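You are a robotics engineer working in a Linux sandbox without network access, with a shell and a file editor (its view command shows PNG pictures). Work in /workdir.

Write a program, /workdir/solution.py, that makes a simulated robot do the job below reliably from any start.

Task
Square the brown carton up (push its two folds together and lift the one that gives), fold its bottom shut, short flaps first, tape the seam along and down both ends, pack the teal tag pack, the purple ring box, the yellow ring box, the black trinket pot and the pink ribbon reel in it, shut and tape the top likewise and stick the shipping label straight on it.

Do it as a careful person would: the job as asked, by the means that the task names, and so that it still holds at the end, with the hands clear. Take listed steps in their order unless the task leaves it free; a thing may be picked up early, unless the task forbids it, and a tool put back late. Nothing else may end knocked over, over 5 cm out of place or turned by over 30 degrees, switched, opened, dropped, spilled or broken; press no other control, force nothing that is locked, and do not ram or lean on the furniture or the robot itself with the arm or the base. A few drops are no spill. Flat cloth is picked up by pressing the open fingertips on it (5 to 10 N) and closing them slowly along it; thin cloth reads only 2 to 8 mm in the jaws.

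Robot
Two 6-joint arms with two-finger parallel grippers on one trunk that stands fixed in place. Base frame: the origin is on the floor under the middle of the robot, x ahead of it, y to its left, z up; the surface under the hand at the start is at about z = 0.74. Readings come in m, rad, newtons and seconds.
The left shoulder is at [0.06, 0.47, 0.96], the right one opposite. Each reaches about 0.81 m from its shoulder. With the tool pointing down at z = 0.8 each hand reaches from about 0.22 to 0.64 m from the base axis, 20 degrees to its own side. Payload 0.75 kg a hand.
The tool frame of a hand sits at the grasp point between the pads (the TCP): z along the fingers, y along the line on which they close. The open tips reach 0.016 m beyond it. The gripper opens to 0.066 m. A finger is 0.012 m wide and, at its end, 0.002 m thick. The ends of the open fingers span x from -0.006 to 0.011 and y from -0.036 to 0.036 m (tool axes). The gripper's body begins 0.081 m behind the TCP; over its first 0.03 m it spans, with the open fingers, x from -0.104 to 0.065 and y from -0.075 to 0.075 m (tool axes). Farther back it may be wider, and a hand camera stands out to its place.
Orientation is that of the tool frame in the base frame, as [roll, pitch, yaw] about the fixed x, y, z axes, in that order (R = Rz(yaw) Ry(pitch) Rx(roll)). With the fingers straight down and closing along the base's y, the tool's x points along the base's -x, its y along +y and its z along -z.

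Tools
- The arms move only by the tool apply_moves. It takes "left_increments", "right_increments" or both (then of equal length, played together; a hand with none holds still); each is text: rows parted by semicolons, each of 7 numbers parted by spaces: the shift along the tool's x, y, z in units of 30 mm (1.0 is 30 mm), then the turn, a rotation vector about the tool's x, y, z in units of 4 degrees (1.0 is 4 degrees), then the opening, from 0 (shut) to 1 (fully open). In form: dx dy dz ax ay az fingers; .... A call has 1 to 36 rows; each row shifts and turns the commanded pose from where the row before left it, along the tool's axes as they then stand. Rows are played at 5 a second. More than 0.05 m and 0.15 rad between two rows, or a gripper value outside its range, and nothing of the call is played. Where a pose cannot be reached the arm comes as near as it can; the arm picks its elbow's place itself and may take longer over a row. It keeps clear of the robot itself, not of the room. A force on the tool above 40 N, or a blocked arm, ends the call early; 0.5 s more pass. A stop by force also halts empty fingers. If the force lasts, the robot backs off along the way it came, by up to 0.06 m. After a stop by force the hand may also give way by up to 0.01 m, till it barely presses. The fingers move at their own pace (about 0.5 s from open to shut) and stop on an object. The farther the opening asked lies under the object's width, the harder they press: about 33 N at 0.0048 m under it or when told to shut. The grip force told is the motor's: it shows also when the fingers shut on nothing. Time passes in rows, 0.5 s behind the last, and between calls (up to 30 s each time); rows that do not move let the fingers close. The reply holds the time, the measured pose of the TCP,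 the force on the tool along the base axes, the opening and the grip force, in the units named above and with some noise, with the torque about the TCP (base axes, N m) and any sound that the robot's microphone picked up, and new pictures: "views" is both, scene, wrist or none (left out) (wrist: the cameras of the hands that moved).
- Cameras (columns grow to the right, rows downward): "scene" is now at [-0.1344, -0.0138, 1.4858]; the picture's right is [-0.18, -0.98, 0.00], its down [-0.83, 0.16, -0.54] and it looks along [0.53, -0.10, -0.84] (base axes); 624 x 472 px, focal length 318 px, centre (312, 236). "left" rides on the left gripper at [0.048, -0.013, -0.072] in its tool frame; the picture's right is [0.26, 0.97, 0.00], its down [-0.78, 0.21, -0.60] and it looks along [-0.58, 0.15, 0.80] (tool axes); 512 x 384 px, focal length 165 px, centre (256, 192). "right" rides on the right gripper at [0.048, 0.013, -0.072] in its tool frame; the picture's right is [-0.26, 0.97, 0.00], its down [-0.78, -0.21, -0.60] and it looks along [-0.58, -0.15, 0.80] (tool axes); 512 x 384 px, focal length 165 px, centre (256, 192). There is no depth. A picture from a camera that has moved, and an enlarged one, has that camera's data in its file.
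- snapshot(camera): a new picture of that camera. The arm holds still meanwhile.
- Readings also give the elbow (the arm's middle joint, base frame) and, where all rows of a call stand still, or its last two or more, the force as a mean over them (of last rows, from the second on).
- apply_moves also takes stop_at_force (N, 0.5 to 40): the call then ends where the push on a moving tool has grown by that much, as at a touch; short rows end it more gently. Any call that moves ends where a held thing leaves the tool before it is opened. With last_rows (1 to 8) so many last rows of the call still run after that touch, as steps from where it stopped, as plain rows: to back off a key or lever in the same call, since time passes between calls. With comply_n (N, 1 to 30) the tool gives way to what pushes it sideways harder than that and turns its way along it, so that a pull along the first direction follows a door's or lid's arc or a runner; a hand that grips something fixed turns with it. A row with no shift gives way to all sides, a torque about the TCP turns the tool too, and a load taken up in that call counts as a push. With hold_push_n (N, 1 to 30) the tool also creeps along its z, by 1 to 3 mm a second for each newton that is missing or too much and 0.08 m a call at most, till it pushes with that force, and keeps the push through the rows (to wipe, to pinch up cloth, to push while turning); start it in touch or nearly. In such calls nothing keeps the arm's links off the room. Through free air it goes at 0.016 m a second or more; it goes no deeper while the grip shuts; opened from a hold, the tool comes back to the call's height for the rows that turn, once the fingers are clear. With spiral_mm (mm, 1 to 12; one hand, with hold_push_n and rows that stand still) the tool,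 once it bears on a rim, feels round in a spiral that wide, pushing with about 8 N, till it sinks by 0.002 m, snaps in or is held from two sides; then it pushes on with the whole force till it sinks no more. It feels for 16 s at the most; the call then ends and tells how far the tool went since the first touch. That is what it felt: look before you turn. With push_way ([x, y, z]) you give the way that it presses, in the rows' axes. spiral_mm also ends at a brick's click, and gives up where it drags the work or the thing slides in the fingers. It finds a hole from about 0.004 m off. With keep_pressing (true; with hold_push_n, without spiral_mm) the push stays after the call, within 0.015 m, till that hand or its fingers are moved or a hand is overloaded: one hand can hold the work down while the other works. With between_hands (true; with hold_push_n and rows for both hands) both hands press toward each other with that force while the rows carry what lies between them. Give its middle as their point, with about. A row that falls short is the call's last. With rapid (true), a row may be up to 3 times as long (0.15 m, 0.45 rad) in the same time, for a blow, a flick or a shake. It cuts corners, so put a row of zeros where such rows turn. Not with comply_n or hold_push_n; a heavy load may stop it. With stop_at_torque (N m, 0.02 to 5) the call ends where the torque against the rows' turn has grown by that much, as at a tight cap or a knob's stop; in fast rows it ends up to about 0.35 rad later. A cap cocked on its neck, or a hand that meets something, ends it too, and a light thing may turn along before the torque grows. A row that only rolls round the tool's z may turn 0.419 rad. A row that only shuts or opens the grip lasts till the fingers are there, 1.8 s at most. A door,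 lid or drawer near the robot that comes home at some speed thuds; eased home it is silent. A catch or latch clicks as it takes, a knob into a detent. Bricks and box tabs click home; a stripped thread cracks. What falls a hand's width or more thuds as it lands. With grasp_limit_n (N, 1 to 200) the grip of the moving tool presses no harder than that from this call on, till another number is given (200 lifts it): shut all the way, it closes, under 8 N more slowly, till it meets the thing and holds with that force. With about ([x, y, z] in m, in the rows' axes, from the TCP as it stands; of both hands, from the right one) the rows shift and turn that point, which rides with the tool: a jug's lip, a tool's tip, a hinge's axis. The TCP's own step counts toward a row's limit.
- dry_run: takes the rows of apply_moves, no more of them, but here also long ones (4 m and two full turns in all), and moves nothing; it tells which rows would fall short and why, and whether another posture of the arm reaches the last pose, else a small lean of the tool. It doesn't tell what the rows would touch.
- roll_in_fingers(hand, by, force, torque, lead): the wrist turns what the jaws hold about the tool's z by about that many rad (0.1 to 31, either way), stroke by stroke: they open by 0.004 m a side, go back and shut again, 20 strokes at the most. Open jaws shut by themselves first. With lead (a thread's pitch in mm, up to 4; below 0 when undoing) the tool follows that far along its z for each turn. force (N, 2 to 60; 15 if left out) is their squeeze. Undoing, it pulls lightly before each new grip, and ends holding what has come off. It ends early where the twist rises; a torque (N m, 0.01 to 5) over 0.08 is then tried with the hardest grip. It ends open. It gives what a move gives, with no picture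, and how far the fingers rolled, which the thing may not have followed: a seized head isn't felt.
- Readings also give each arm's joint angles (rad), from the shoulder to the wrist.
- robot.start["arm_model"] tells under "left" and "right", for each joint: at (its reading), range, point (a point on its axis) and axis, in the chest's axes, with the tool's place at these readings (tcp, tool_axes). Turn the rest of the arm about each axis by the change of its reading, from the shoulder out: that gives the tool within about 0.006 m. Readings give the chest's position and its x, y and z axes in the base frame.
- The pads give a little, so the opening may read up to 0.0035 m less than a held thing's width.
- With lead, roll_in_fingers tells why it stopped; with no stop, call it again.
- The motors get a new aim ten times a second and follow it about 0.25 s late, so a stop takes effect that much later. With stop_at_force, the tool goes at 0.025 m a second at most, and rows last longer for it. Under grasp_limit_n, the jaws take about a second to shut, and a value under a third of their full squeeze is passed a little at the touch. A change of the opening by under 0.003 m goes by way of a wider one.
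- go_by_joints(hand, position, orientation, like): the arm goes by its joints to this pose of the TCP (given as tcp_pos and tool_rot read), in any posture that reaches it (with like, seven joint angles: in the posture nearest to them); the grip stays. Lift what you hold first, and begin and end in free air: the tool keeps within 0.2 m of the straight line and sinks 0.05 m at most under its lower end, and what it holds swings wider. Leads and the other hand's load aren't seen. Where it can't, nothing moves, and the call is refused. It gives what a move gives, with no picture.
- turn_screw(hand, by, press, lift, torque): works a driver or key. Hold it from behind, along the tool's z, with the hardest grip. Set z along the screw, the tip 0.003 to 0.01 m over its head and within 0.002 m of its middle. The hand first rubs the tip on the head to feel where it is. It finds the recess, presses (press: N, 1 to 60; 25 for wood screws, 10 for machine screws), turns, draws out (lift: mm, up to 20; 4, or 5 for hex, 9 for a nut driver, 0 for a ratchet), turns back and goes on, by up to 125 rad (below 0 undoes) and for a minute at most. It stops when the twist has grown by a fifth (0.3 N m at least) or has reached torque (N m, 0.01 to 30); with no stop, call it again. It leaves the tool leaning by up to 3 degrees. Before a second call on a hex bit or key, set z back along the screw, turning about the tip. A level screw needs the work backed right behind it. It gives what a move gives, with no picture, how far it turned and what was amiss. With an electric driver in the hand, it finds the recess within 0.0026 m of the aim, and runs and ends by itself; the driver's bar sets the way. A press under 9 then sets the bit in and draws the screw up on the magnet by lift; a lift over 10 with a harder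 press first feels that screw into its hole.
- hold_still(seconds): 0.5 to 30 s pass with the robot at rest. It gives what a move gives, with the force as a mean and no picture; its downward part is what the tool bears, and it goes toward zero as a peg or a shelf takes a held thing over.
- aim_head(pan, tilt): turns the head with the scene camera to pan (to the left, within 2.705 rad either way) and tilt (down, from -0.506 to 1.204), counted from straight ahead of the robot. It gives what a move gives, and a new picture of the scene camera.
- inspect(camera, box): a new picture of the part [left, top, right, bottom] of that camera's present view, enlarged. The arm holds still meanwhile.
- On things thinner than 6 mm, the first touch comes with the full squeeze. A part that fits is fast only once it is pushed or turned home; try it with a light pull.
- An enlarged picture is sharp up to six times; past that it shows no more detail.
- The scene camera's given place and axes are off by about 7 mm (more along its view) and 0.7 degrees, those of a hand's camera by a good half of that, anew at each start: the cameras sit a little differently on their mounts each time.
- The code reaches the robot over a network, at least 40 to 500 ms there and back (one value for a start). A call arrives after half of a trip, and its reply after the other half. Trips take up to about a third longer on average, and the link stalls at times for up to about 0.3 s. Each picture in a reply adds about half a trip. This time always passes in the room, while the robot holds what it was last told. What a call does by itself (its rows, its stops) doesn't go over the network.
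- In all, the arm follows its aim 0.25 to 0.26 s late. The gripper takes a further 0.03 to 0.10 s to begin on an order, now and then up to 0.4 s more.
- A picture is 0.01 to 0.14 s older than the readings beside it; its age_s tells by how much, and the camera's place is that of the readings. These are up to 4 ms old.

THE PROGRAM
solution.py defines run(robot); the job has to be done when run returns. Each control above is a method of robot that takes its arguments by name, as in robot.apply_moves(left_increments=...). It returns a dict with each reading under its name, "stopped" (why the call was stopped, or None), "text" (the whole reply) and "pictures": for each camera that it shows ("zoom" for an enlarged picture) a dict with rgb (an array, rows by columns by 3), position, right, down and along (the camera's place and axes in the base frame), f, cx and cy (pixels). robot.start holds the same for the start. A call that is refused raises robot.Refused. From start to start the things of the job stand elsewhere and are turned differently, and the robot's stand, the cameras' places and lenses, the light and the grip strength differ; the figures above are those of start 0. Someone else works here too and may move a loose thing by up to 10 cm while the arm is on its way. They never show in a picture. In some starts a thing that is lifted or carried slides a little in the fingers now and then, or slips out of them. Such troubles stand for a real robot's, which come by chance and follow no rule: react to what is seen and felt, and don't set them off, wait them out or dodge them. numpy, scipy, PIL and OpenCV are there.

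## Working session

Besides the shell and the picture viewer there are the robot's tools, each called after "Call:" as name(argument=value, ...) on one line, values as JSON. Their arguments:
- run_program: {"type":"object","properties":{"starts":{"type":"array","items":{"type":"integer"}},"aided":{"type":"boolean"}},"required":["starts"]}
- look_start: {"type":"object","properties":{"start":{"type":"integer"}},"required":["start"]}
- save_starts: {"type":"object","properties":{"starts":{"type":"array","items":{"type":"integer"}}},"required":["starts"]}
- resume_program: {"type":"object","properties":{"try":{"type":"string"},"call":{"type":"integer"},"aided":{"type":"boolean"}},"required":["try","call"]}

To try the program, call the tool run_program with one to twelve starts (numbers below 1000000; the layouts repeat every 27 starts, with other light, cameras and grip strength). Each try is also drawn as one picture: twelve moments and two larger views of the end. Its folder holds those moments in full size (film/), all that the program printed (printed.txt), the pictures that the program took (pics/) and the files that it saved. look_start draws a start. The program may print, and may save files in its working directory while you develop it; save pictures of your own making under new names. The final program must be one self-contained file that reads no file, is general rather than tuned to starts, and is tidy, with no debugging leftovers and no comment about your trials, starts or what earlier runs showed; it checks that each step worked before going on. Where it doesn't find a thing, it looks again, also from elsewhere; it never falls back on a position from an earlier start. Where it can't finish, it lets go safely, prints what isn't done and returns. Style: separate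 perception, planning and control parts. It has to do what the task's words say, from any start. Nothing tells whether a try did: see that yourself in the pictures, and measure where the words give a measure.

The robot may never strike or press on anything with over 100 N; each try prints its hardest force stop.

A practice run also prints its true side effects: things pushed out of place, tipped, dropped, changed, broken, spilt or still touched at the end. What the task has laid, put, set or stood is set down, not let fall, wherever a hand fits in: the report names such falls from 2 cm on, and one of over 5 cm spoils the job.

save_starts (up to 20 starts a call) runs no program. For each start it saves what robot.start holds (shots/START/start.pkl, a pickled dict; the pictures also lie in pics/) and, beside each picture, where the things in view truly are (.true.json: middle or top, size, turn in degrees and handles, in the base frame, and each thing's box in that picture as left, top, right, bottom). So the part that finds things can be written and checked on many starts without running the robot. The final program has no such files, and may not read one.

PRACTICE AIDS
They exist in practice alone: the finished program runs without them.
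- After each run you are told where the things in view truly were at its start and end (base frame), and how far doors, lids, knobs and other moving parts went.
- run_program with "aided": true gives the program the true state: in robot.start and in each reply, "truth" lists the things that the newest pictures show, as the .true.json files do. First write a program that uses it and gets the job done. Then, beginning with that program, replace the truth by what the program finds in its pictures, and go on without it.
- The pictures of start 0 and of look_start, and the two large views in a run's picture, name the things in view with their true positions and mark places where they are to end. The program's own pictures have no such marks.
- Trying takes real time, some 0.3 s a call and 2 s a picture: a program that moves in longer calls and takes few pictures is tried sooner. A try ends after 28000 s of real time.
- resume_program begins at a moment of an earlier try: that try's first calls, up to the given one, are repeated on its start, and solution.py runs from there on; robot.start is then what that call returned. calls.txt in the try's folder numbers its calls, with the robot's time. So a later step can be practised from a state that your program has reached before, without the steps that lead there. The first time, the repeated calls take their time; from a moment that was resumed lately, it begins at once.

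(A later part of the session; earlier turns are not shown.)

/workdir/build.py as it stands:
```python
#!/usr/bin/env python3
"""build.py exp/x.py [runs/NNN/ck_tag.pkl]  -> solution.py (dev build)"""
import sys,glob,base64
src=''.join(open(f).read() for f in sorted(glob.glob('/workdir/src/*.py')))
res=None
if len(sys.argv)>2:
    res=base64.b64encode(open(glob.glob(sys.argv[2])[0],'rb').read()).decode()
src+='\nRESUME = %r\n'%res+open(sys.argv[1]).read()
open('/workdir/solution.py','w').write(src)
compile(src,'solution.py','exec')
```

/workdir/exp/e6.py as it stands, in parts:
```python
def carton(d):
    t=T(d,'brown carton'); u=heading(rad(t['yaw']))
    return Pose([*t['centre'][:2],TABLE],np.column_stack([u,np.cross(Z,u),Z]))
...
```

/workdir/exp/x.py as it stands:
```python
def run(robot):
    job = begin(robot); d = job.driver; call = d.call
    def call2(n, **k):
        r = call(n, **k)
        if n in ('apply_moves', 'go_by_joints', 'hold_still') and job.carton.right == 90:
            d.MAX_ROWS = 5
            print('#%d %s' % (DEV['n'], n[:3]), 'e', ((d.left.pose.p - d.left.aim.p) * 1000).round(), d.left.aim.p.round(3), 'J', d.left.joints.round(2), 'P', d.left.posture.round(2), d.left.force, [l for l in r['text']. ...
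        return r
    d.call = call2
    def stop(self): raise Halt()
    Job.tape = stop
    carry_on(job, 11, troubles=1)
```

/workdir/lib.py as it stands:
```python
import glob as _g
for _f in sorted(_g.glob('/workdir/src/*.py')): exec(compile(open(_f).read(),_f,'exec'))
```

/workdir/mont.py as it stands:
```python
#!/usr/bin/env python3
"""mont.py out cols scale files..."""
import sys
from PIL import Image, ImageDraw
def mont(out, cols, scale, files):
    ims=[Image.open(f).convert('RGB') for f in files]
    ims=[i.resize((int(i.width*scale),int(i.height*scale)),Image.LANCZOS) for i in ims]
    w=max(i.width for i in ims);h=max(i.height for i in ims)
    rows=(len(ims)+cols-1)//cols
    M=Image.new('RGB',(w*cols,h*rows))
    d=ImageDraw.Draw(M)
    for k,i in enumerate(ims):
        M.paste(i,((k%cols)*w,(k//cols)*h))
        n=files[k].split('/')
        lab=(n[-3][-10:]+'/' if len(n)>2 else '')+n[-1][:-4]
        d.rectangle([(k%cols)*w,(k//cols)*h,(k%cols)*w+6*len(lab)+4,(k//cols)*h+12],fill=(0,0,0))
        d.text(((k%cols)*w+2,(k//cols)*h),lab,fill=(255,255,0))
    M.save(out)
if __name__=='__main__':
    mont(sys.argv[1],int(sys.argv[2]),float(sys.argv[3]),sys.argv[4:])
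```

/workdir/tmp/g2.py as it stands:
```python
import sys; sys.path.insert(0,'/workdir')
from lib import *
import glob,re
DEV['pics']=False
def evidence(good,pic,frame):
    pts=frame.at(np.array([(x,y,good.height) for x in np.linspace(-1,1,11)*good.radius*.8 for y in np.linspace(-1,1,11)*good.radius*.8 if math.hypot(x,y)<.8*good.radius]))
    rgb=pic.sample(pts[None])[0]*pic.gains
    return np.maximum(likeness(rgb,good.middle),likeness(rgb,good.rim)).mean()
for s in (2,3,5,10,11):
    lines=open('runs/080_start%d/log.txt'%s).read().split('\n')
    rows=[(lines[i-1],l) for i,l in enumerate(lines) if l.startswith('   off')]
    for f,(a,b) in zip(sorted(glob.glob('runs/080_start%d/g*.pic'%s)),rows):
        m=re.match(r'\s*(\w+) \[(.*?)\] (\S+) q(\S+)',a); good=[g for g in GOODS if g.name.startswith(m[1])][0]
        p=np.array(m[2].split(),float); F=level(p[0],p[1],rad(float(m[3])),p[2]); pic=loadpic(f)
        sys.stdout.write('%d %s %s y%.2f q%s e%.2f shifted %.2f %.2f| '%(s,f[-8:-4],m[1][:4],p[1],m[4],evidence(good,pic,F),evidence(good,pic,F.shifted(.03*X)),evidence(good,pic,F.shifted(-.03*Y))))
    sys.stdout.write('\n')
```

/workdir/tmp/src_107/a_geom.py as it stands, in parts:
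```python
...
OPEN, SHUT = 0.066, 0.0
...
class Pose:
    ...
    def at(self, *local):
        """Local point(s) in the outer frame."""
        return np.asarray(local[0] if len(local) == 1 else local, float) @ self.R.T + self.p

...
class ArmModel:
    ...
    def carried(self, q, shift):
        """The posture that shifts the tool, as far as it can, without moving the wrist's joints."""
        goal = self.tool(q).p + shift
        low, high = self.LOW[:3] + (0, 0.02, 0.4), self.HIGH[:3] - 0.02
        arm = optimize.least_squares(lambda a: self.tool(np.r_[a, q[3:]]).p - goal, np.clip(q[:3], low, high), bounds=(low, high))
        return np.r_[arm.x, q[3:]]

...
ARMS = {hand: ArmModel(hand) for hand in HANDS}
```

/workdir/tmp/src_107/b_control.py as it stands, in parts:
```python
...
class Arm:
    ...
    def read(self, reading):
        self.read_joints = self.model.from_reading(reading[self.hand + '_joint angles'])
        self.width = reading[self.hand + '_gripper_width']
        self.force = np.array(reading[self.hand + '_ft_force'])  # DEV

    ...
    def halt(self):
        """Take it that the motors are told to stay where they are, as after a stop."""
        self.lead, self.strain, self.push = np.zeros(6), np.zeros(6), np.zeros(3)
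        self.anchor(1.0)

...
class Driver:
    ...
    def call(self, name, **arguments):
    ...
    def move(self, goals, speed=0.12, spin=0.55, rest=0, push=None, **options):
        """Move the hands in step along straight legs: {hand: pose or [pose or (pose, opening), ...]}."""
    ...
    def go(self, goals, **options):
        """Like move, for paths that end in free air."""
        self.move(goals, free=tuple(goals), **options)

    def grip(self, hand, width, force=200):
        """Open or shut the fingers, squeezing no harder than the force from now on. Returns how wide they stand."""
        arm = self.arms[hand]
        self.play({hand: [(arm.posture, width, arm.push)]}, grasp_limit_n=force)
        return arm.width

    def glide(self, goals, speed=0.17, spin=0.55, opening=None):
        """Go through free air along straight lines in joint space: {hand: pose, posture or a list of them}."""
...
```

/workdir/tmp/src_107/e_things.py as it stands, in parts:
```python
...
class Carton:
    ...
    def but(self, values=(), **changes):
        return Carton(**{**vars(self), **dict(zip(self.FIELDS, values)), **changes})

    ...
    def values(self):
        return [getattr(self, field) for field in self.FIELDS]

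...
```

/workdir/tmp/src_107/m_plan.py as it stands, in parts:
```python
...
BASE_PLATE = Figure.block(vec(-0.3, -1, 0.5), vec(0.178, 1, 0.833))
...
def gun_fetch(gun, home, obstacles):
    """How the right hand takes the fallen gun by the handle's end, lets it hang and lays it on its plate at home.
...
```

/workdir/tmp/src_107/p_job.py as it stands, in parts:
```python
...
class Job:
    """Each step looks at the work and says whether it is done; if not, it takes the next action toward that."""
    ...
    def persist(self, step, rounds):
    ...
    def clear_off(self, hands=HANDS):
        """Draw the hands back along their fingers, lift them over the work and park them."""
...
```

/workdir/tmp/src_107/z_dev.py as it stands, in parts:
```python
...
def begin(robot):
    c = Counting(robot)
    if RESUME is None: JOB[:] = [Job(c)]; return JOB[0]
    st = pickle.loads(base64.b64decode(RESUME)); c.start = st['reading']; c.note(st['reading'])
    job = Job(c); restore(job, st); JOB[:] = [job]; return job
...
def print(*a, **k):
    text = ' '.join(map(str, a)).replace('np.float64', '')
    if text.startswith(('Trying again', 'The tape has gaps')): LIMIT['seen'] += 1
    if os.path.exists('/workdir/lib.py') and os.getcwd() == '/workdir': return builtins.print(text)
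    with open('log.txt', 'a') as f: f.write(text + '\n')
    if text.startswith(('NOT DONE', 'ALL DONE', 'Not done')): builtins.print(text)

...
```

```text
start 119: the program ran to its end; ended at 1474 s after 730 calls; force stops 0; side effects: none; picture: runs/107_start119/film.png
truly, at the start (base frame, m): brown carton middle [0.394, -0.102, 0.742], turned -71.0 degrees; teal tag pack middle [0.378, 0.285, 0.76], turned -6.0 degrees; brown carton inside top [0.356, -0.115, 0.818], turned -71.0 degrees; purple ring box middle [0.309, 0.12, 0.768], turned -6.0 degrees; yellow ring box middle [0.408, 0.109, 0.768], turned -6.0 degrees; black trinket pot middle [0.318, 0.207, 0.771], turned -6.0 degrees; pink ribbon reel middle [0.418, 0.195, 0.761], turned -6.0 degrees; shipping label middle [0.618, 0.066, 0.815], turned -72.0 degrees; black work board middle [0.368, 0.199, 0.744], turned -6.0 degrees; brown carton left bottom flap middle [0.307, -0.095, 0.748], turned to 0.0 degrees (shut 90.0, open 0.0); brown carton left wall middle [0.382, -0.069, 0.748], turned to 2.0 degrees (shut 90.0, open 0.0); brown carton front bottom flap middle [0.314, -0.129, 0.742], turned to 0.0 degrees (shut 90.0, open 0.0); brown carton left top flap middle [0.458, -0.043, 0.748], turned to 0.0 degrees (shut 90.0, open 0.0); brown carton front top flap middle [0.473, -0.075, 0.742], turned to 0.0 degrees (shut 90.0, open 0.0); brown carton back bottom flap middle [0.363, -0.271, 0.751], turned to 0.0 degrees (shut 90.0, open 0.0); brown carton back wall middle [0.442, -0.244, 0.751], turned to 178.0 degrees (shut 90.0, open 0.0)
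truly, at the end (base frame, m): brown carton middle [0.386, -0.044, 0.787], turned -3.0 degrees; brown carton inside top [0.382, -0.12, 0.748], turned -3.0 degrees; pink ribbon reel middle [0.427, -0.162, 0.76], turned -9.0 degrees; shipping label middle [0.386, -0.092, 0.835], turned -93.0 degrees; red tape gun middle [0.49, -0.543, 0.769], turned -3.0 degrees; brown carton back wall middle [0.384, -0.197, 0.787], turned to 92.5 degrees (shut 90.0, open 0.0); brown carton back top flap middle [0.386, -0.159, 0.833], turned to 89.7 degrees (shut 90.0, open 0.0); black work board middle [0.368, 0.199, 0.744], turned -6.0 degrees
truly, parts that move: brown carton left bottom flap turns from 90 (shut) to 0 (open) degrees: 0 at the start, -45.6 to 118.6 on the way, 89.7 at the end; brown carton left wall turns from 90 (shut) to 0 (open) degrees: 2 at the start, 2 to 135 on the way, 87.5 at the end; brown carton front bottom flap turns from 90 (shut) to 0 (open) degrees: 0 at the start, -67.8 to 90.5 on the way, 90 at the end; brown carton left top flap turns from 90 (shut) to 0 (open) degrees: 0 at the start, -59.8 to 116.2 on the way, 89.9 at the end; brown carton front top flap turns from 90 (shut) to 0 (open) degrees: 0 at the start, -99.8 to 90.3 on the way, 90.3 at the end; brown carton back bottom flap turns from 90 (shut) to 0 (open) degrees: 0 at the start, -95 to 90.3 on the way, 90 at the end; brown carton back wall turns from 90 (shut) to 0 (open) degrees: 178 at the start, 45 to 178 on the way, 92.5 at the end; brown carton back top flap turns from 90 (shut) to 0 (open) degrees: 0 at the start, -95.8 to 90.3 on the way, 89.7 at the end
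Trying again, as the left flap does not go down.
Trying again, as the black trinket pot is no longer where it was seen.
Trying again, as a move ended early: stopped in row 14 (right hand): the held thing left the tool; the commanded pose is now the measured one.
The label lies 0 degrees askew, 1 mm from its spot.
The carton is packed, taped and labelled.

start 120: the program ran to its end; ended at 1289 s after 625 calls; force stops 0; side effects: none; picture: runs/107_start120/film.png
truly, at the start (base frame, m): teal tag pack middle [0.49, 0.112, 0.76], turned -90.0 degrees; brown carton inside top [0.385, -0.151, 0.818], turned -105.0 degrees; purple ring box middle [0.319, 0.162, 0.768], turned -90.0 degrees; yellow ring box middle [0.319, 0.062, 0.768], turned -90.0 degrees; black trinket pot middle [0.406, 0.162, 0.771], turned -90.0 degrees; pink ribbon reel middle [0.406, 0.062, 0.761], turned -90.0 degrees; shipping label middle [0.607, 0.096, 0.815], turned -106.0 degrees; brown carton left bottom flap middle [0.356, -0.107, 0.748], turned to 0.0 degrees (shut 90.0, open 0.0); brown carton front bottom flap middle [0.343, -0.14, 0.742], turned to 0.0 degrees (shut 90.0, open 0.0); black work board middle [0.404, 0.112, 0.744], turned -90.0 degrees; brown carton left wall middle [0.433, -0.128, 0.748], turned to 2.0 degrees (shut 90.0, open 0.0); brown carton back bottom flap middle [0.304, -0.284, 0.751], turned to 0.0 degrees (shut 90.0, open 0.0); brown carton back wall middle [0.384, -0.306, 0.751], turned to 178.0 degrees (shut 90.0, open 0.0); brown carton left top flap middle [0.51, -0.149, 0.748], turned to 0.0 degrees (shut 90.0, open 0.0); brown carton front top flap middle [0.505, -0.184, 0.742], turned to 0.0 degrees (shut 90.0, open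 0.0); brown carton back top flap middle [0.465, -0.328, 0.751], turned to 0.0 degrees (shut 90.0, open 0.0)
truly, at the end (base frame, m): brown carton middle [0.385, -0.018, 0.787], turned -4.0 degrees; brown carton inside top [0.38, -0.095, 0.748], turned -4.0 degrees; black trinket pot middle [0.442, -0.063, 0.77], turned 172.0 degrees; pink ribbon reel middle [0.422, -0.143, 0.76], turned 131.0 degrees; shipping label middle [0.383, -0.067, 0.835], turned -93.0 degrees; red tape gun middle [0.48, -0.522, 0.769], turned -1.0 degrees; brown carton back wall middle [0.382, -0.172, 0.787], turned to 92.6 degrees (shut 90.0, open 0.0)
truly, parts that move: brown carton left bottom flap turns from 90 (shut) to 0 (open) degrees: 0 at the start, -45.5 to 120.7 on the way, 89.7 at the end; brown carton front bottom flap turns from 90 (shut) to 0 (open) degrees: 0 at the start, -69.2 to 90.5 on the way, 90 at the end; brown carton left wall turns from 90 (shut) to 0 (open) degrees: 2 at the start, 2 to 135 on the way, 87.5 at the end; brown carton back bottom flap turns from 90 (shut) to 0 (open) degrees: 0 at the start, -97.2 to 90.3 on the way, 90 at the end; brown carton back wall turns from 90 (shut) to 0 (open) degrees: 178 at the start, 45 to 178 on the way, 92.6 at the end; brown carton left top flap turns from 90 (shut) to 0 (open) degrees: 0 at the start, -58.3 to 117.6 on the way, 89.9 at the end; brown carton front top flap turns from 90 (shut) to 0 (open) degrees: 0 at the start, -102.5 to 90.4 on the way, 90.3 at the end; brown carton back top flap turns from 90 (shut) to 0 (open) degrees: 0 at the start, -99.8 to 90.3 on the way, 89.8 at the end
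The label lies 1 degrees askew, 2 mm from its spot.
The carton is packed, taped and labelled.
```

```bash
cd /workdir
sed -n 520,590p runs/107_start118/calls.txt | paste - - - - | cut -c1-150; ls runs/107_start118/pics | tail -85 | head -32 | paste - - - - - - - -
```

```text
520 1034.9 s apply_moves	521 1037.1 s apply_moves	522 1038.1 s hold_still	523 1040.1 s apply_moves
524 1040.2 s inspect	525 1041.0 s inspect	526 1045.4 s inspect	527 1053.5 s apply_moves
528 1055.5 s apply_moves	529 1058.6 s apply_moves	530 1066.4 s apply_moves	531 1071.1 s apply_moves
532 1072.5 s apply_moves	533 1075.7 s apply_moves	534 1075.7 s inspect	535 1076.4 s inspect
536 1079.4 s inspect	537 1081.9 s apply_moves	538 1082.0 s inspect	539 1088.8 s apply_moves
540 1088.9 s snapshot	541 1092.9 s apply_moves	542 1096.9 s apply_moves	543 1097.0 s snapshot
544 1101.0 s apply_moves	545 1101.8 s apply_moves	546 1101.8 s inspect	547 1102.6 s inspect
548 1105.6 s inspect	549 1108.1 s apply_moves	550 1108.2 s inspect	551 1115.1 s apply_moves
552 1115.1 s snapshot	553 1119.1 s apply_moves	554 1123.2 s apply_moves	555 1123.2 s snapshot
556 1127.2 s apply_moves	557 1128.0 s apply_moves	558 1128.0 s inspect	559 1128.7 s inspect
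560 1131.5 s inspect	561 1134.0 s apply_moves	562 1134.0 s inspect	563 1140.7 s apply_moves
564 1140.8 s snapshot	565 1144.8 s apply_moves	566 1148.8 s apply_moves	567 1148.8 s snapshot
568 1152.8 s apply_moves	569 1153.7 s apply_moves	570 1153.7 s inspect	571 1154.5 s inspect
572 1157.2 s inspect	573 1160.0 s apply_moves	574 1160.0 s inspect	575 1166.7 s apply_moves
576 1166.7 s snapshot	577 1170.7 s apply_moves	578 1174.8 s apply_moves	579 1174.8 s snapshot
580 1178.8 s apply_moves	581 1179.6 s apply_moves	582 1179.7 s inspect	583 1180.3 s inspect
584 1183.0 s inspect	585 1185.4 s apply_moves	586 1185.5 s inspect	587 1192.2 s apply_moves
588 1192.2 s snapshot	589 1196.3 s apply_moves	590 1200.3 s apply_moves	
671_right.png	674_zoom.json	674_zoom.png	675_zoom.json	675_zoom.png	676_zoom.json	676_zoom.png	678_zoom.json
678_zoom.png	680_left.json	680_left.png	683_right.json	683_right.png	687_zoom.json	687_zoom.png	688_zoom.json
688_zoom.png	689_zoom.json	689_zoom.png	691_zoom.json	691_zoom.png	693_left.json	693_left.png	696_right.json
696_right.png	699_zoom.json	699_zoom.png	700_zoom.json	700_zoom.png	701_zoom.json	701_zoom.png	703_zoom.json
```

```bash
cd /workdir && ls runs/107_start118/pics/*.png | xargs -n1 basename | awk -F_ '$1>=495 && $1<=600' | tr '\n' ' '; sed -n 496,521p runs/107_start118/calls.txt | paste - - - - | cut -c1-150
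```

```text
502_right.png 505_zoom.png 507_zoom.png 517_zoom.png 519_zoom.png 527_zoom.png 529_zoom.png 559_zoom.png 560_zoom.png 563_right.png 569_right.png 577_zoom.png 578_zoom.png 579_zoom.png 587_zoom.png 588_zoom.png 589_zoom.png 591_zoom.png 593_left.png 597_right.png 600_zoom.png 496 972.9 s apply_moves	497 974.3 s apply_moves	498 975.4 s apply_moves	499 983.4 s apply_moves
500 984.6 s apply_moves	501 986.4 s apply_moves	502 988.1 s apply_moves	503 990.1 s apply_moves
504 992.7 s apply_moves	505 994.1 s go_by_joints	506 997.5 s apply_moves	507 997.5 s inspect
508 998.9 s inspect	509 1006.9 s apply_moves	510 1007.8 s apply_moves	511 1007.9 s snapshot
512 1009.6 s apply_moves	513 1013.4 s apply_moves	514 1016.8 s apply_moves	515 1018.0 s apply_moves
516 1019.6 s hold_still	517 1019.6 s snapshot	518 1025.9 s apply_moves	519 1027.0 s apply_moves
520 1034.9 s apply_moves	521 1037.1 s apply_moves		
```

View /workdir/runs/107_start118/film.png

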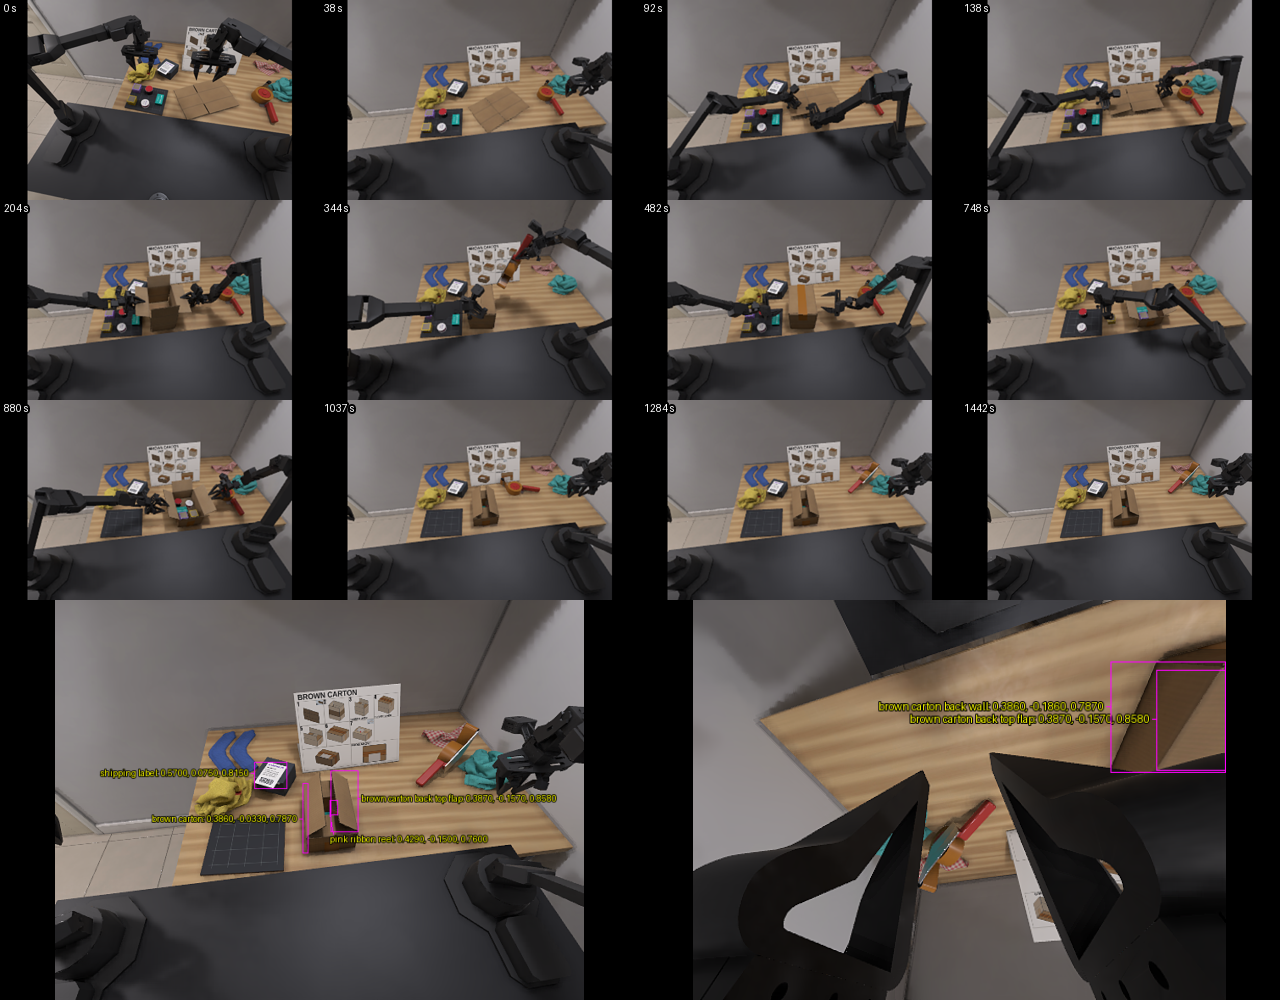

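```bash
cd /workdir && ./mont.py tmp/v.png 3 0.8 runs/107_start118/pics/579_zoom.png runs/107_start118/pics/589_zoom.png runs/107_start118/pics/597_right.png $(ls runs/102_start108/pics/*zoom.png | tail -1) $(ls runs/102_start108/pics/*right.png | tail -1); ls exp | tr '\n' ' '; grep -l fetching exp/*
```

```text
all.py common.py cross.py e1.py e10.py e11.py e12.py e13.py e14.py e15.py e16.py e17.py e18.py e19.py e2.py e20.py e21.py e22.py e23.py e24.py e25.py e26.py e27.py e28.py e29.py e3.py e30.py e31.py e32.py e33.py e34.py e35.py e36.py e37.py e38.py e39.py e4.py e40.py e41.py e42.py e43.py e44.py e45.py e46.py e47.py e5.py e6.py e7.py e8.py e9.py g1.py g2.py gun_common.py l1.py lift.py sync_gun.py sync_pack.py to1.py to10.py to11.py to12.py to2.py to3.py to4.py to5.py to6.py to7.py to8.py to9.py tr_drag.py two.py x.py exp/g2.py
```

View /workdir/tmp/v.png

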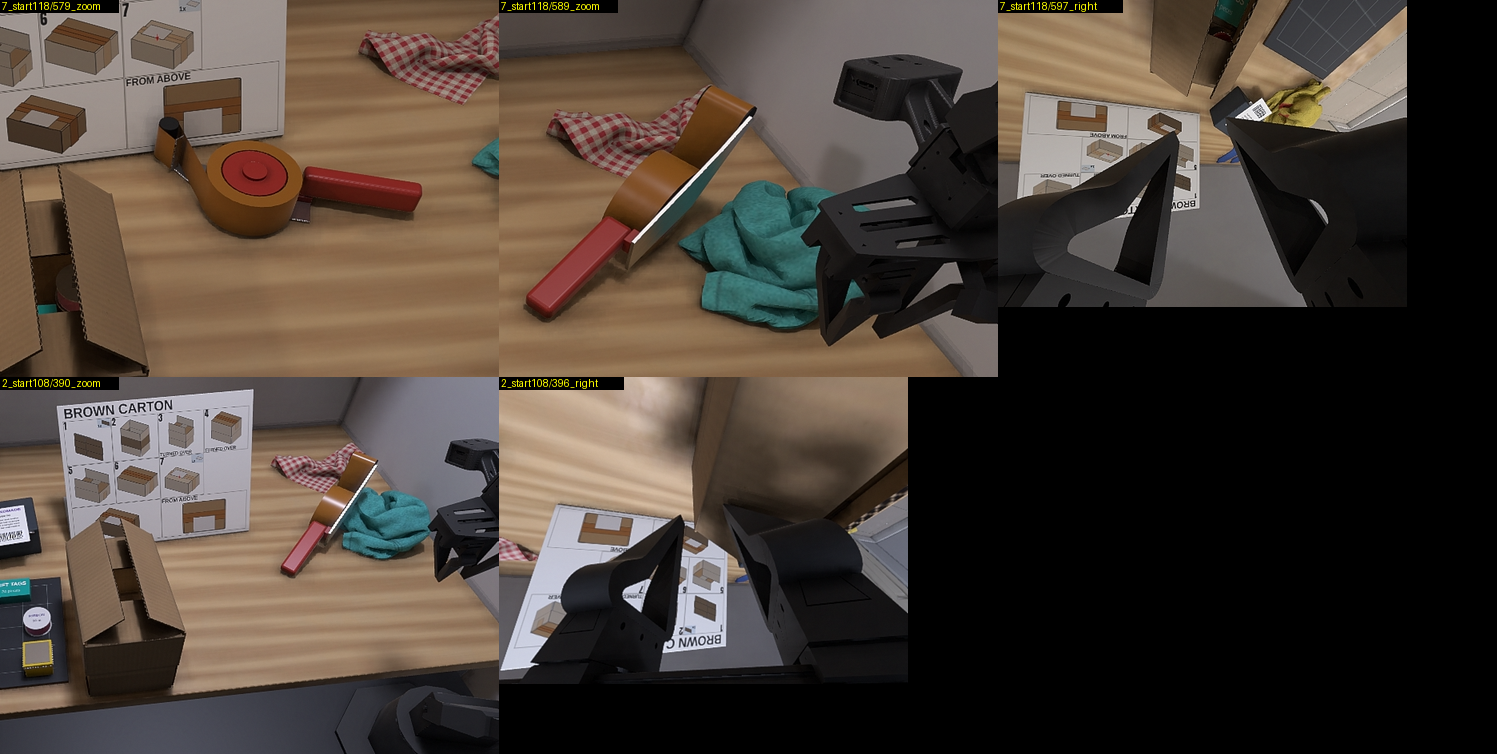

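```bash
cd /workdir && cat exp/g2.py; grep -l "stow" runs/*/log.txt | tr '\n' ' '; cat > exp/sync_fetch.py <<'EOF'
def fetch_gun(self, gun, home):
    d, (q, poses) = self.driver, gun_fetch(gun, home, BASE_PLATE + self.carton.figure)
    d.glide({'right': [ARMS['right'].carried(q, 0.1 * Z), q]}, opening=OPEN)
    d.go({'right': poses[1]}, speed=0.06)
    print('grip', d.grip('right', SHUT, force=13), d.reading['right_grasp_force'])
    for k, pose in enumerate(poses[2:]):
        try: d.move({'right': pose}, speed=0.08)
        finally:
            r = d.call('inspect', camera='scene', box=[330, 40, 624, 300]); cv2.imwrite('s%02d.jpg' % k, r['pictures']['zoom']['rgb'][..., ::-1])
            print(k, pose.p.round(3), pose.R[:, 2].round(2), d.right.pose.p.round(3), round(d.right.width, 4), d.right.force, T('red tape gun'))
    d.grip('right', OPEN)
    self.clear_off(['right'])
Job.fetch_gun = fetch_gun
is_at_hand = lambda *a: False
def run(robot):
    job = begin(robot)
    job.driver.reading = robot.start
    for arm in job.driver.arms.values():
        arm.read(robot.start); arm.halt(); arm.opening = arm.width
    job.gun_stowed = False; job.creased = 2
    job.carton = job.carton.at(job.closing).but(near=70, far=70, left=45, right=45)
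    DEV['step'] = 3; DEV['pics'] = False
    print(job.persist(job.stow_gun, 1))
EOF
./build.py exp/sync_fetch.py runs/104_start108/ck_*end.pkl
```

```text
def gt():
    t = T('red tape gun')
    return t and 'c%s h%s yaw %.0f tilt %.0f' % (t['centre'], t['handles'][0], t['yaw'], t['tilt'])

def run(robot):
    job = begin(robot); d = job.driver; model = ARMS['right']
    carry_on(job, 1)
    rng = np.random.default_rng(int(1e4 * job.gun.p[0]))
    mouth = Carton('upended', 0, 0, 0).at(job.places.closing['upended']).mouth
    job.carton = find_carton(job.eyes.zoom(job.carton.walls.p, 0.3), [job.carton], 0.16, rad(45))[0]
    def fetching(poses):
        call = d.call
        def call2(n, **k):
            r = call(n, **k); a = d.right
            if n == 'apply_moves': print('   f#%d' % DEV['n'], a.pose.p.round(3), 'e', ((a.pose.p - a.aim.p) * 1000).round(), 'F', a.force.round(), 'w%.1f' % (a.width * 1000), gt())
            if a.opening > 0.03: del d.call, d.MAX_ROWS
            return r
        d.call, d.MAX_ROWS = call2, 12
    Job.fetching = lambda self, poses: fetching(poses)
    for k in range(2):
        try:
            job.take_gun()
            a, b = model.carried(gun_pick(job.gun), 0.17 * Z), model.solve(job.roller.tool_for(gun_ready(mouth)))
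            d.glide({'right': [a, b]})
            share = rng.uniform(0.3, 1) if k == 0 else 1
            if share < 1: d.glide({'right': a + (b - a) * share})
            else: d.go({'right': job.roller.tool_for(gun_pose(mouth, rng.uniform(-0.1, 0.1), 0.03, rng.uniform(15, 35)).shifted(-0.17 * Y))})
            print('DROP', round(share, 2), gt())
            d.grip('right', 0.03); d.call('hold_still', seconds=2)
        except Trouble as e: print('T', e)
        job.withdraw()
        ok = job.persist(job.stow_gun, 3)
        print('STOWED' if ok else 'LOST', job.gun, gt())
        if not ok: break
runs/090_start29/log.txt runs/090_start49/log.txt runs/094_start69/log.txt runs/105_start108/log.txt 
```

Call:
resume_program(try="102_start108", call=184, aided=true)

```text
start 108: the program ran to its end; ended at 431 s after 39 calls; force stops 0; side effects: none; picture: runs/108_start108/film.png
truly, at the start (base frame, m): brown carton middle [0.386, -0.152, 0.742], turned -96.0 degrees; teal tag pack middle [0.49, 0.112, 0.76], turned -90.0 degrees; brown carton inside top [0.346, -0.148, 0.818], turned -96.0 degrees; purple ring box middle [0.319, 0.162, 0.768], turned -90.0 degrees; yellow ring box middle [0.319, 0.062, 0.768], turned -90.0 degrees; black trinket pot middle [0.406, 0.162, 0.771], turned -90.0 degrees; pink ribbon reel middle [0.406, 0.062, 0.761], turned -90.0 degrees; shipping label middle [0.627, 0.111, 0.815], turned -84.0 degrees; brown carton left bottom flap middle [0.31, -0.109, 0.748], turned to 0.0 degrees (shut 90.0, open 0.0); brown carton front bottom flap middle [0.302, -0.143, 0.742], turned to 0.0 degrees (shut 90.0, open 0.0); black work board middle [0.404, 0.112, 0.744], turned -90.0 degrees; brown carton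 left wall middle [0.389, -0.117, 0.748], turned to 2.0 degrees (shut 90.0, open 0.0); brown carton back bottom flap middle [0.286, -0.292, 0.751], turned to 0.0 degrees (shut 90.0, open 0.0); brown carton back wall middle [0.37, -0.301, 0.751], turned to 178.0 degrees (shut 90.0, open 0.0); brown carton left top flap middle [0.469, -0.126, 0.748], turned to 0.0 degrees (shut 90.0, open 0.0); brown carton front top flap middle [0.469, -0.161, 0.742], turned to 0.0 degrees (shut 90.0, open 0.0)
truly, at the end (base frame, m): brown carton middle [0.364, -0.033, 0.861], turned 179.0 degrees; teal tag pack middle [0.49, 0.112, 0.76], turned -90.0 degrees; brown carton inside top [0.363, -0.11, 0.901], turned 179.0 degrees; purple ring box middle [0.319, 0.162, 0.768], turned -90.0 degrees; yellow ring box middle [0.319, 0.062, 0.768], turned -90.0 degrees; black trinket pot middle [0.406, 0.162, 0.771], turned -90.0 degrees; pink ribbon reel middle [0.406, 0.062, 0.761], turned -90.0 degrees; shipping label middle [0.627, 0.111, 0.815], turned -84.0 degrees; brown carton back wall middle [0.355, -0.186, 0.861], turned to 92.4 degrees (shut 90.0, open 0.0); brown carton back bottom flap middle [0.355, -0.157, 0.931], turned to 50.5 degrees (shut 90.0, open 0.0); brown carton right bottom flap middle [0.286, -0.11, 0.904], turned to 88.7 degrees (shut 90.0, open 0.0); brown carton back top flap middle [0.355, -0.185, 0.778], turned to 1.9 degrees (shut 90.0, open 0.0); brown carton right wall middle [0.248, -0.107, 0.861], turned to 87.6 degrees (shut 90.0, open 0.0)
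truly, parts that move: brown carton left bottom flap turns from 90 (shut) to 0 (open) degrees: 0 at the start, 0 to 88.7 on the way, 88.7 at the end; brown carton front bottom flap turns from 90 (shut) to 0 (open) degrees: 0 at the start, 0 to 0 on the way, 0 at the end; brown carton left wall turns from 90 (shut) to 0 (open) degrees: 2 at the start, 2 to 2 on the way, 2 at the end; brown carton back bottom flap turns from 90 (shut) to 0 (open) degrees: 0 at the start, 0 to 50.5 on the way, 50.5 at the end; brown carton back wall turns from 90 (shut) to 0 (open) degrees: 178 at the start, 92.4 to 178 on the way, 92.4 at the end; brown carton left top flap turns from 90 (shut) to 0 (open) degrees: 0 at the start, -1 to 0 on the way, -1 at the end; brown carton front top flap turns from 90 (shut) to 0 (open) degrees: 0 at the start, 0 to 0 on the way, 0 at the end; brown carton right bottom flap turns from 90 (shut) to 0 (open) degrees: 88.7 at the start, 88.7 to 88.7 on the way, 88.7 at the end
```

```bash
cd /workdir && grep -v TEXT runs/108_start108/log.txt | sed "s/'name': 'red tape gun', //; s/'size': \[[^]]*\], //" | cut -c1-230; ./mont.py tmp/v.png 5 0.5 runs/108_start108/s{00,02,04,08,12,13,14,15,16,17}.jpg; grep -h -A1 "stow" runs/090_start29/log.txt runs/090_start49/log.txt runs/094_start69/log.txt | cut -c1-200
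```

```text
== step 3 call 138 t 386 
  fallen [ 0.47 -0.63  0.81 -0.03  3.2 ] [ 0.47 -0.63  0.82 -0.04  3.21] 30 0.38
  fallen [ 0.46 -0.64  0.77  0.01  0.  ] [ 0.46 -0.64  0.77  0.01 -0.  ] 77 0.59
  fallen [ 0.46 -0.64  0.77 -0.   -0.01] [ 0.46 -0.64  0.77 -0.   -0.01] 79 0.6
  fallen [ 0.46 -0.64  0.77  0.   -0.01] [ 0.46 -0.64  0.77 -0.   -0.01] 79 0.6
  stow 0.011 44 {'centre': [0.52, -0.556, 0.769], 'yaw': 45.0, 'tilt': 0, 'foot_top_z': [0.74, 0.798], 'handles': [[0.466, -0.634, 0.769]]}
grip 0.0219 11.7
0 [ 0.456 -0.643  0.839] [ 0.  0. -1.] [ 0.455 -0.643  0.837] 0.0219 [ 0.6  0.5 -4.4] {'centre': [0.522, -0.552, 0.807], 'yaw': 45.0, 'tilt': 15, 'foot_top_z': [0.738, 0.877], 'handles': [[0.471, -0.628, 0.832]]}
1 [ 0.465 -0.626  0.905] [ 0.  0. -1.] [ 0.463 -0.626  0.902] 0.0221 [ 0.8 -1.1 -4.6] {'centre': [0.523, -0.542, 0.841], 'yaw': 45.0, 'tilt': 32, 'foot_top_z': [0.736, 0.946], 'handles': [[0.479, -0.611, 0.89]]}
2 [ 0.484 -0.586  0.977] [ 0.  0. -1.] [ 0.482 -0.586  0.973] 0.0221 [ 0.3 -1.2 -4.9] {'centre': [0.523, -0.521, 0.876], 'yaw': 46.0, 'tilt': 55, 'foot_top_z': [0.734, 1.019], 'handles': [[0.498, -0.572, 0.953]]}
3 [ 0.51  -0.532  1.024] [ 0.  0. -1.] [ 0.508 -0.533  1.019] 0.0217 [-6.6  0.6 -6. ] {'centre': [0.509, -0.507, 0.894], 'yaw': 55.0, 'tilt': 87, 'foot_top_z': [0.739, 1.05], 'handles': [[0.519, -0.523, 0.988]]}
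4 [ 0.54  -0.471  1.04 ] [ 0.  0. -1.] [ 0.537 -0.472  1.035] 0.0218 [-6.8 -0.3 -7.1] {'centre': [0.537, -0.449, 0.91], 'yaw': 57.0, 'tilt': 88, 'foot_top_z': [0.755, 1.064], 'handles': [[0.547, -0.463, 1.003]]}
5 [ 0.537 -0.483  1.04 ] [ 0.  0. -1.] [ 0.538 -0.485  1.032] 0.0218 [ 8.3  0.1 -1.8] {'centre': [0.539, -0.463, 0.907], 'yaw': 42.0, 'tilt': 88, 'foot_top_z': [0.753, 1.061], 'handles': [[0.548, -0.478, 1.0]]}
6 [ 0.535 -0.495  1.04 ] [ 0.  0. -1.] [ 0.535 -0.498  1.033] 0.0218 [ 8.7 -1.  -1.4] {'centre': [0.54, -0.475, 0.907], 'yaw': 35.0, 'tilt': 88, 'foot_top_z': [0.753, 1.062], 'handles': [[0.547, -0.491, 1.001]]}
7 [ 0.532 -0.506  1.04 ] [ 0.  0. -1.] [ 0.532 -0.509  1.033] 0.0218 [ 8.8 -0.5 -2.3] {'centre': [0.538, -0.487, 0.907], 'yaw': 30.0, 'tilt': 88, 'foot_top_z': [0.752, 1.061], 'handles': [[0.544, -0.503, 1.0]]}
8 [ 0.53  -0.518  1.04 ] [ 0.  0. -1.] [ 0.53  -0.52   1.032] 0.0218 [ 8.1 -0.2 -1.8] {'centre': [0.538, -0.5, 0.906], 'yaw': 19.0, 'tilt': 88, 'foot_top_z': [0.752, 1.061], 'handles': [[0.542, -0.516, 1.0]]}
9 [ 0.527 -0.529  1.04 ] [ 0.  0. -1.] [ 0.527 -0.532  1.033] 0.0218 [ 8.  -1.8 -2.1] {'centre': [0.538, -0.511, 0.907], 'yaw': 12.0, 'tilt': 88, 'foot_top_z': [0.753, 1.062], 'handles': [[0.54, -0.528, 1.001]]}
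10 [ 0.525 -0.541  1.04 ] [ 0.  0. -1.] [ 0.525 -0.543  1.033] 0.0218 [ 7.1 -0.8 -1.9] {'centre': [0.538, -0.524, 0.907], 'yaw': -2.0, 'tilt': 88, 'foot_top_z': [0.753, 1.062], 'handles': [[0.538, -0.541, 1.001]]}
11 [ 0.522 -0.553  1.04 ] [ 0.  0. -1.] [ 0.523 -0.554  1.033] 0.0218 [ 7.4 -1.4 -2.2] {'centre': [0.537, -0.536, 0.907], 'yaw': -12.0, 'tilt': 88, 'foot_top_z': [0.752, 1.062], 'handles': [[0.537, -0.553, 1.001]]}
12 [ 0.52  -0.564  1.04 ] [ 0.  0. -1.] [ 0.52  -0.566  1.032] 0.0218 [ 8.4 -1.7 -2.5] {'centre': [0.536, -0.549, 0.907], 'yaw': -21.0, 'tilt': 88, 'foot_top_z': [0.752, 1.062], 'handles': [[0.534, -0.566, 1.001]]}
13 [ 0.632 -0.564  1.026] [ 0.57 -0.   -0.82] [ 0.629 -0.564  1.019] 0.0218 [ 0.8  0.9 -1.5] {'centre': [0.654, -0.546, 0.894], 'yaw': -8.0, 'tilt': 87, 'foot_top_z': [0.738, 1.049], 'handles': [[0.65, -0.563, 0.987]]}
14 [ 0.632 -0.564  0.996] [ 0.57 -0.   -0.82] [ 0.637 -0.565  1.011] 0.0239 [ 2.4 -0.2 11.6] {'centre': [0.665, -0.563, 0.885], 'yaw': -61.0, 'tilt': 85, 'foot_top_z': [0.723, 1.048], 'handles': [[0.657, -0.567, 0.98]]}
  ASTRAY #174 range(0, 5) {'right': (array([-0.24,  0.18,  1.67,  0.21,  0.71, -0.35]), array([-0.23,  0.26,  1.56,  0.19,  0.75, -0.33]), array([ 0.585, -0.566,  0.995]), array([-4.2,  0.3, -1.5]))} [] ['persist1726', 'stow_gun22
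15 [ 0.563 -0.564  1.001] [ 0.57 -0.   -0.82] [ 0.585 -0.566  0.995] 0.0088 [-4.2  0.3 -1.5] {'centre': [0.652, -0.64, 0.771], 'yaw': -35.0, 'tilt': 5, 'foot_top_z': [0.736, 0.806], 'handles': [[0.565, -0.601, 0.773]]}
Trying again, as a move ended early: stopped in row 5 (right hand): the held thing left the tool; the commanded pose is now the measured one.
False
  stow 0.003 1 {'name': 'red tape gun', 'centre': [0.484, -0.506, 0.769], 'size': [0.307, 0.125, 0.058], 'yaw': -6.0, 'tilt': 0, 'foot_top_z': [0.74, 0.798], 'handles': [[0.389, -0.514, 0.769]]}
== step 3 call 201 t 470 
--
  stow 0.037 8 {'name': 'red tape gun', 'centre': [0.52, -0.534, 0.769], 'size': [0.307, 0.125, 0.058], 'yaw': 10.0, 'tilt': 0, 'foot_top_z': [0.74, 0.798], 'handles': [[0.431, -0.567, 0.769]]}
  ASTRAY #726 range(36, 72) {'right': (array([-0.13,  0.33,  2.12,  0.03,  0.59, -0.18]), array([-0.1 ,  0.31,  1.49,  0.1 ,  0.76, -0.18]), array([ 0.609, -0.51 ,  0.994]), array([-4.5, -0.6,  0.1]))
Trying again, as a move ended early: stopped in row 13 (right hand): the held thing left the tool; the commanded pose is now the measured one.
--
  stow 0.192 165 None
== step 4 call 258 t 568 
--
  stow 0.008 1 {'name': 'red tape gun', 'centre': [0.473, -0.526, 0.769], 'size': [0.307, 0.125, 0.058], 'yaw': 5.0, 'tilt': 0, 'foot_top_z': [0.74, 0.798], 'handles': [[0.381, -0.551, 0.769]]}
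  SEE upended 0.350 -0.102 -8 sh88 fl [87 95 84 95] q0.57 | err [ 5. -4. -0.] bw=92 bbf=90 rbf=90Traceback (most recent call last):
  File "/workdir/./mont.py", line 20, in <module>
    mont(sys.argv[1],int(sys.argv[2]),float(sys.argv[3]),sys.argv[4:])
    ~~~~^^^^^^^^^^^^^^^^^^^^^^^^^^^^^^^^^^^^^^^^^^^^^^^^^^^^^^^^^^^^^^
  File "/workdir/./mont.py", line 6, in mont
    ims=[Image.open(f).convert('RGB') for f in files]
         ~~~~~~~~~~^^^
    fp = builtins.open(filename, "rb")
FileNotFoundError: [Errno 2] No such file or directory: 'runs/108_start108/s16.jpg'
```

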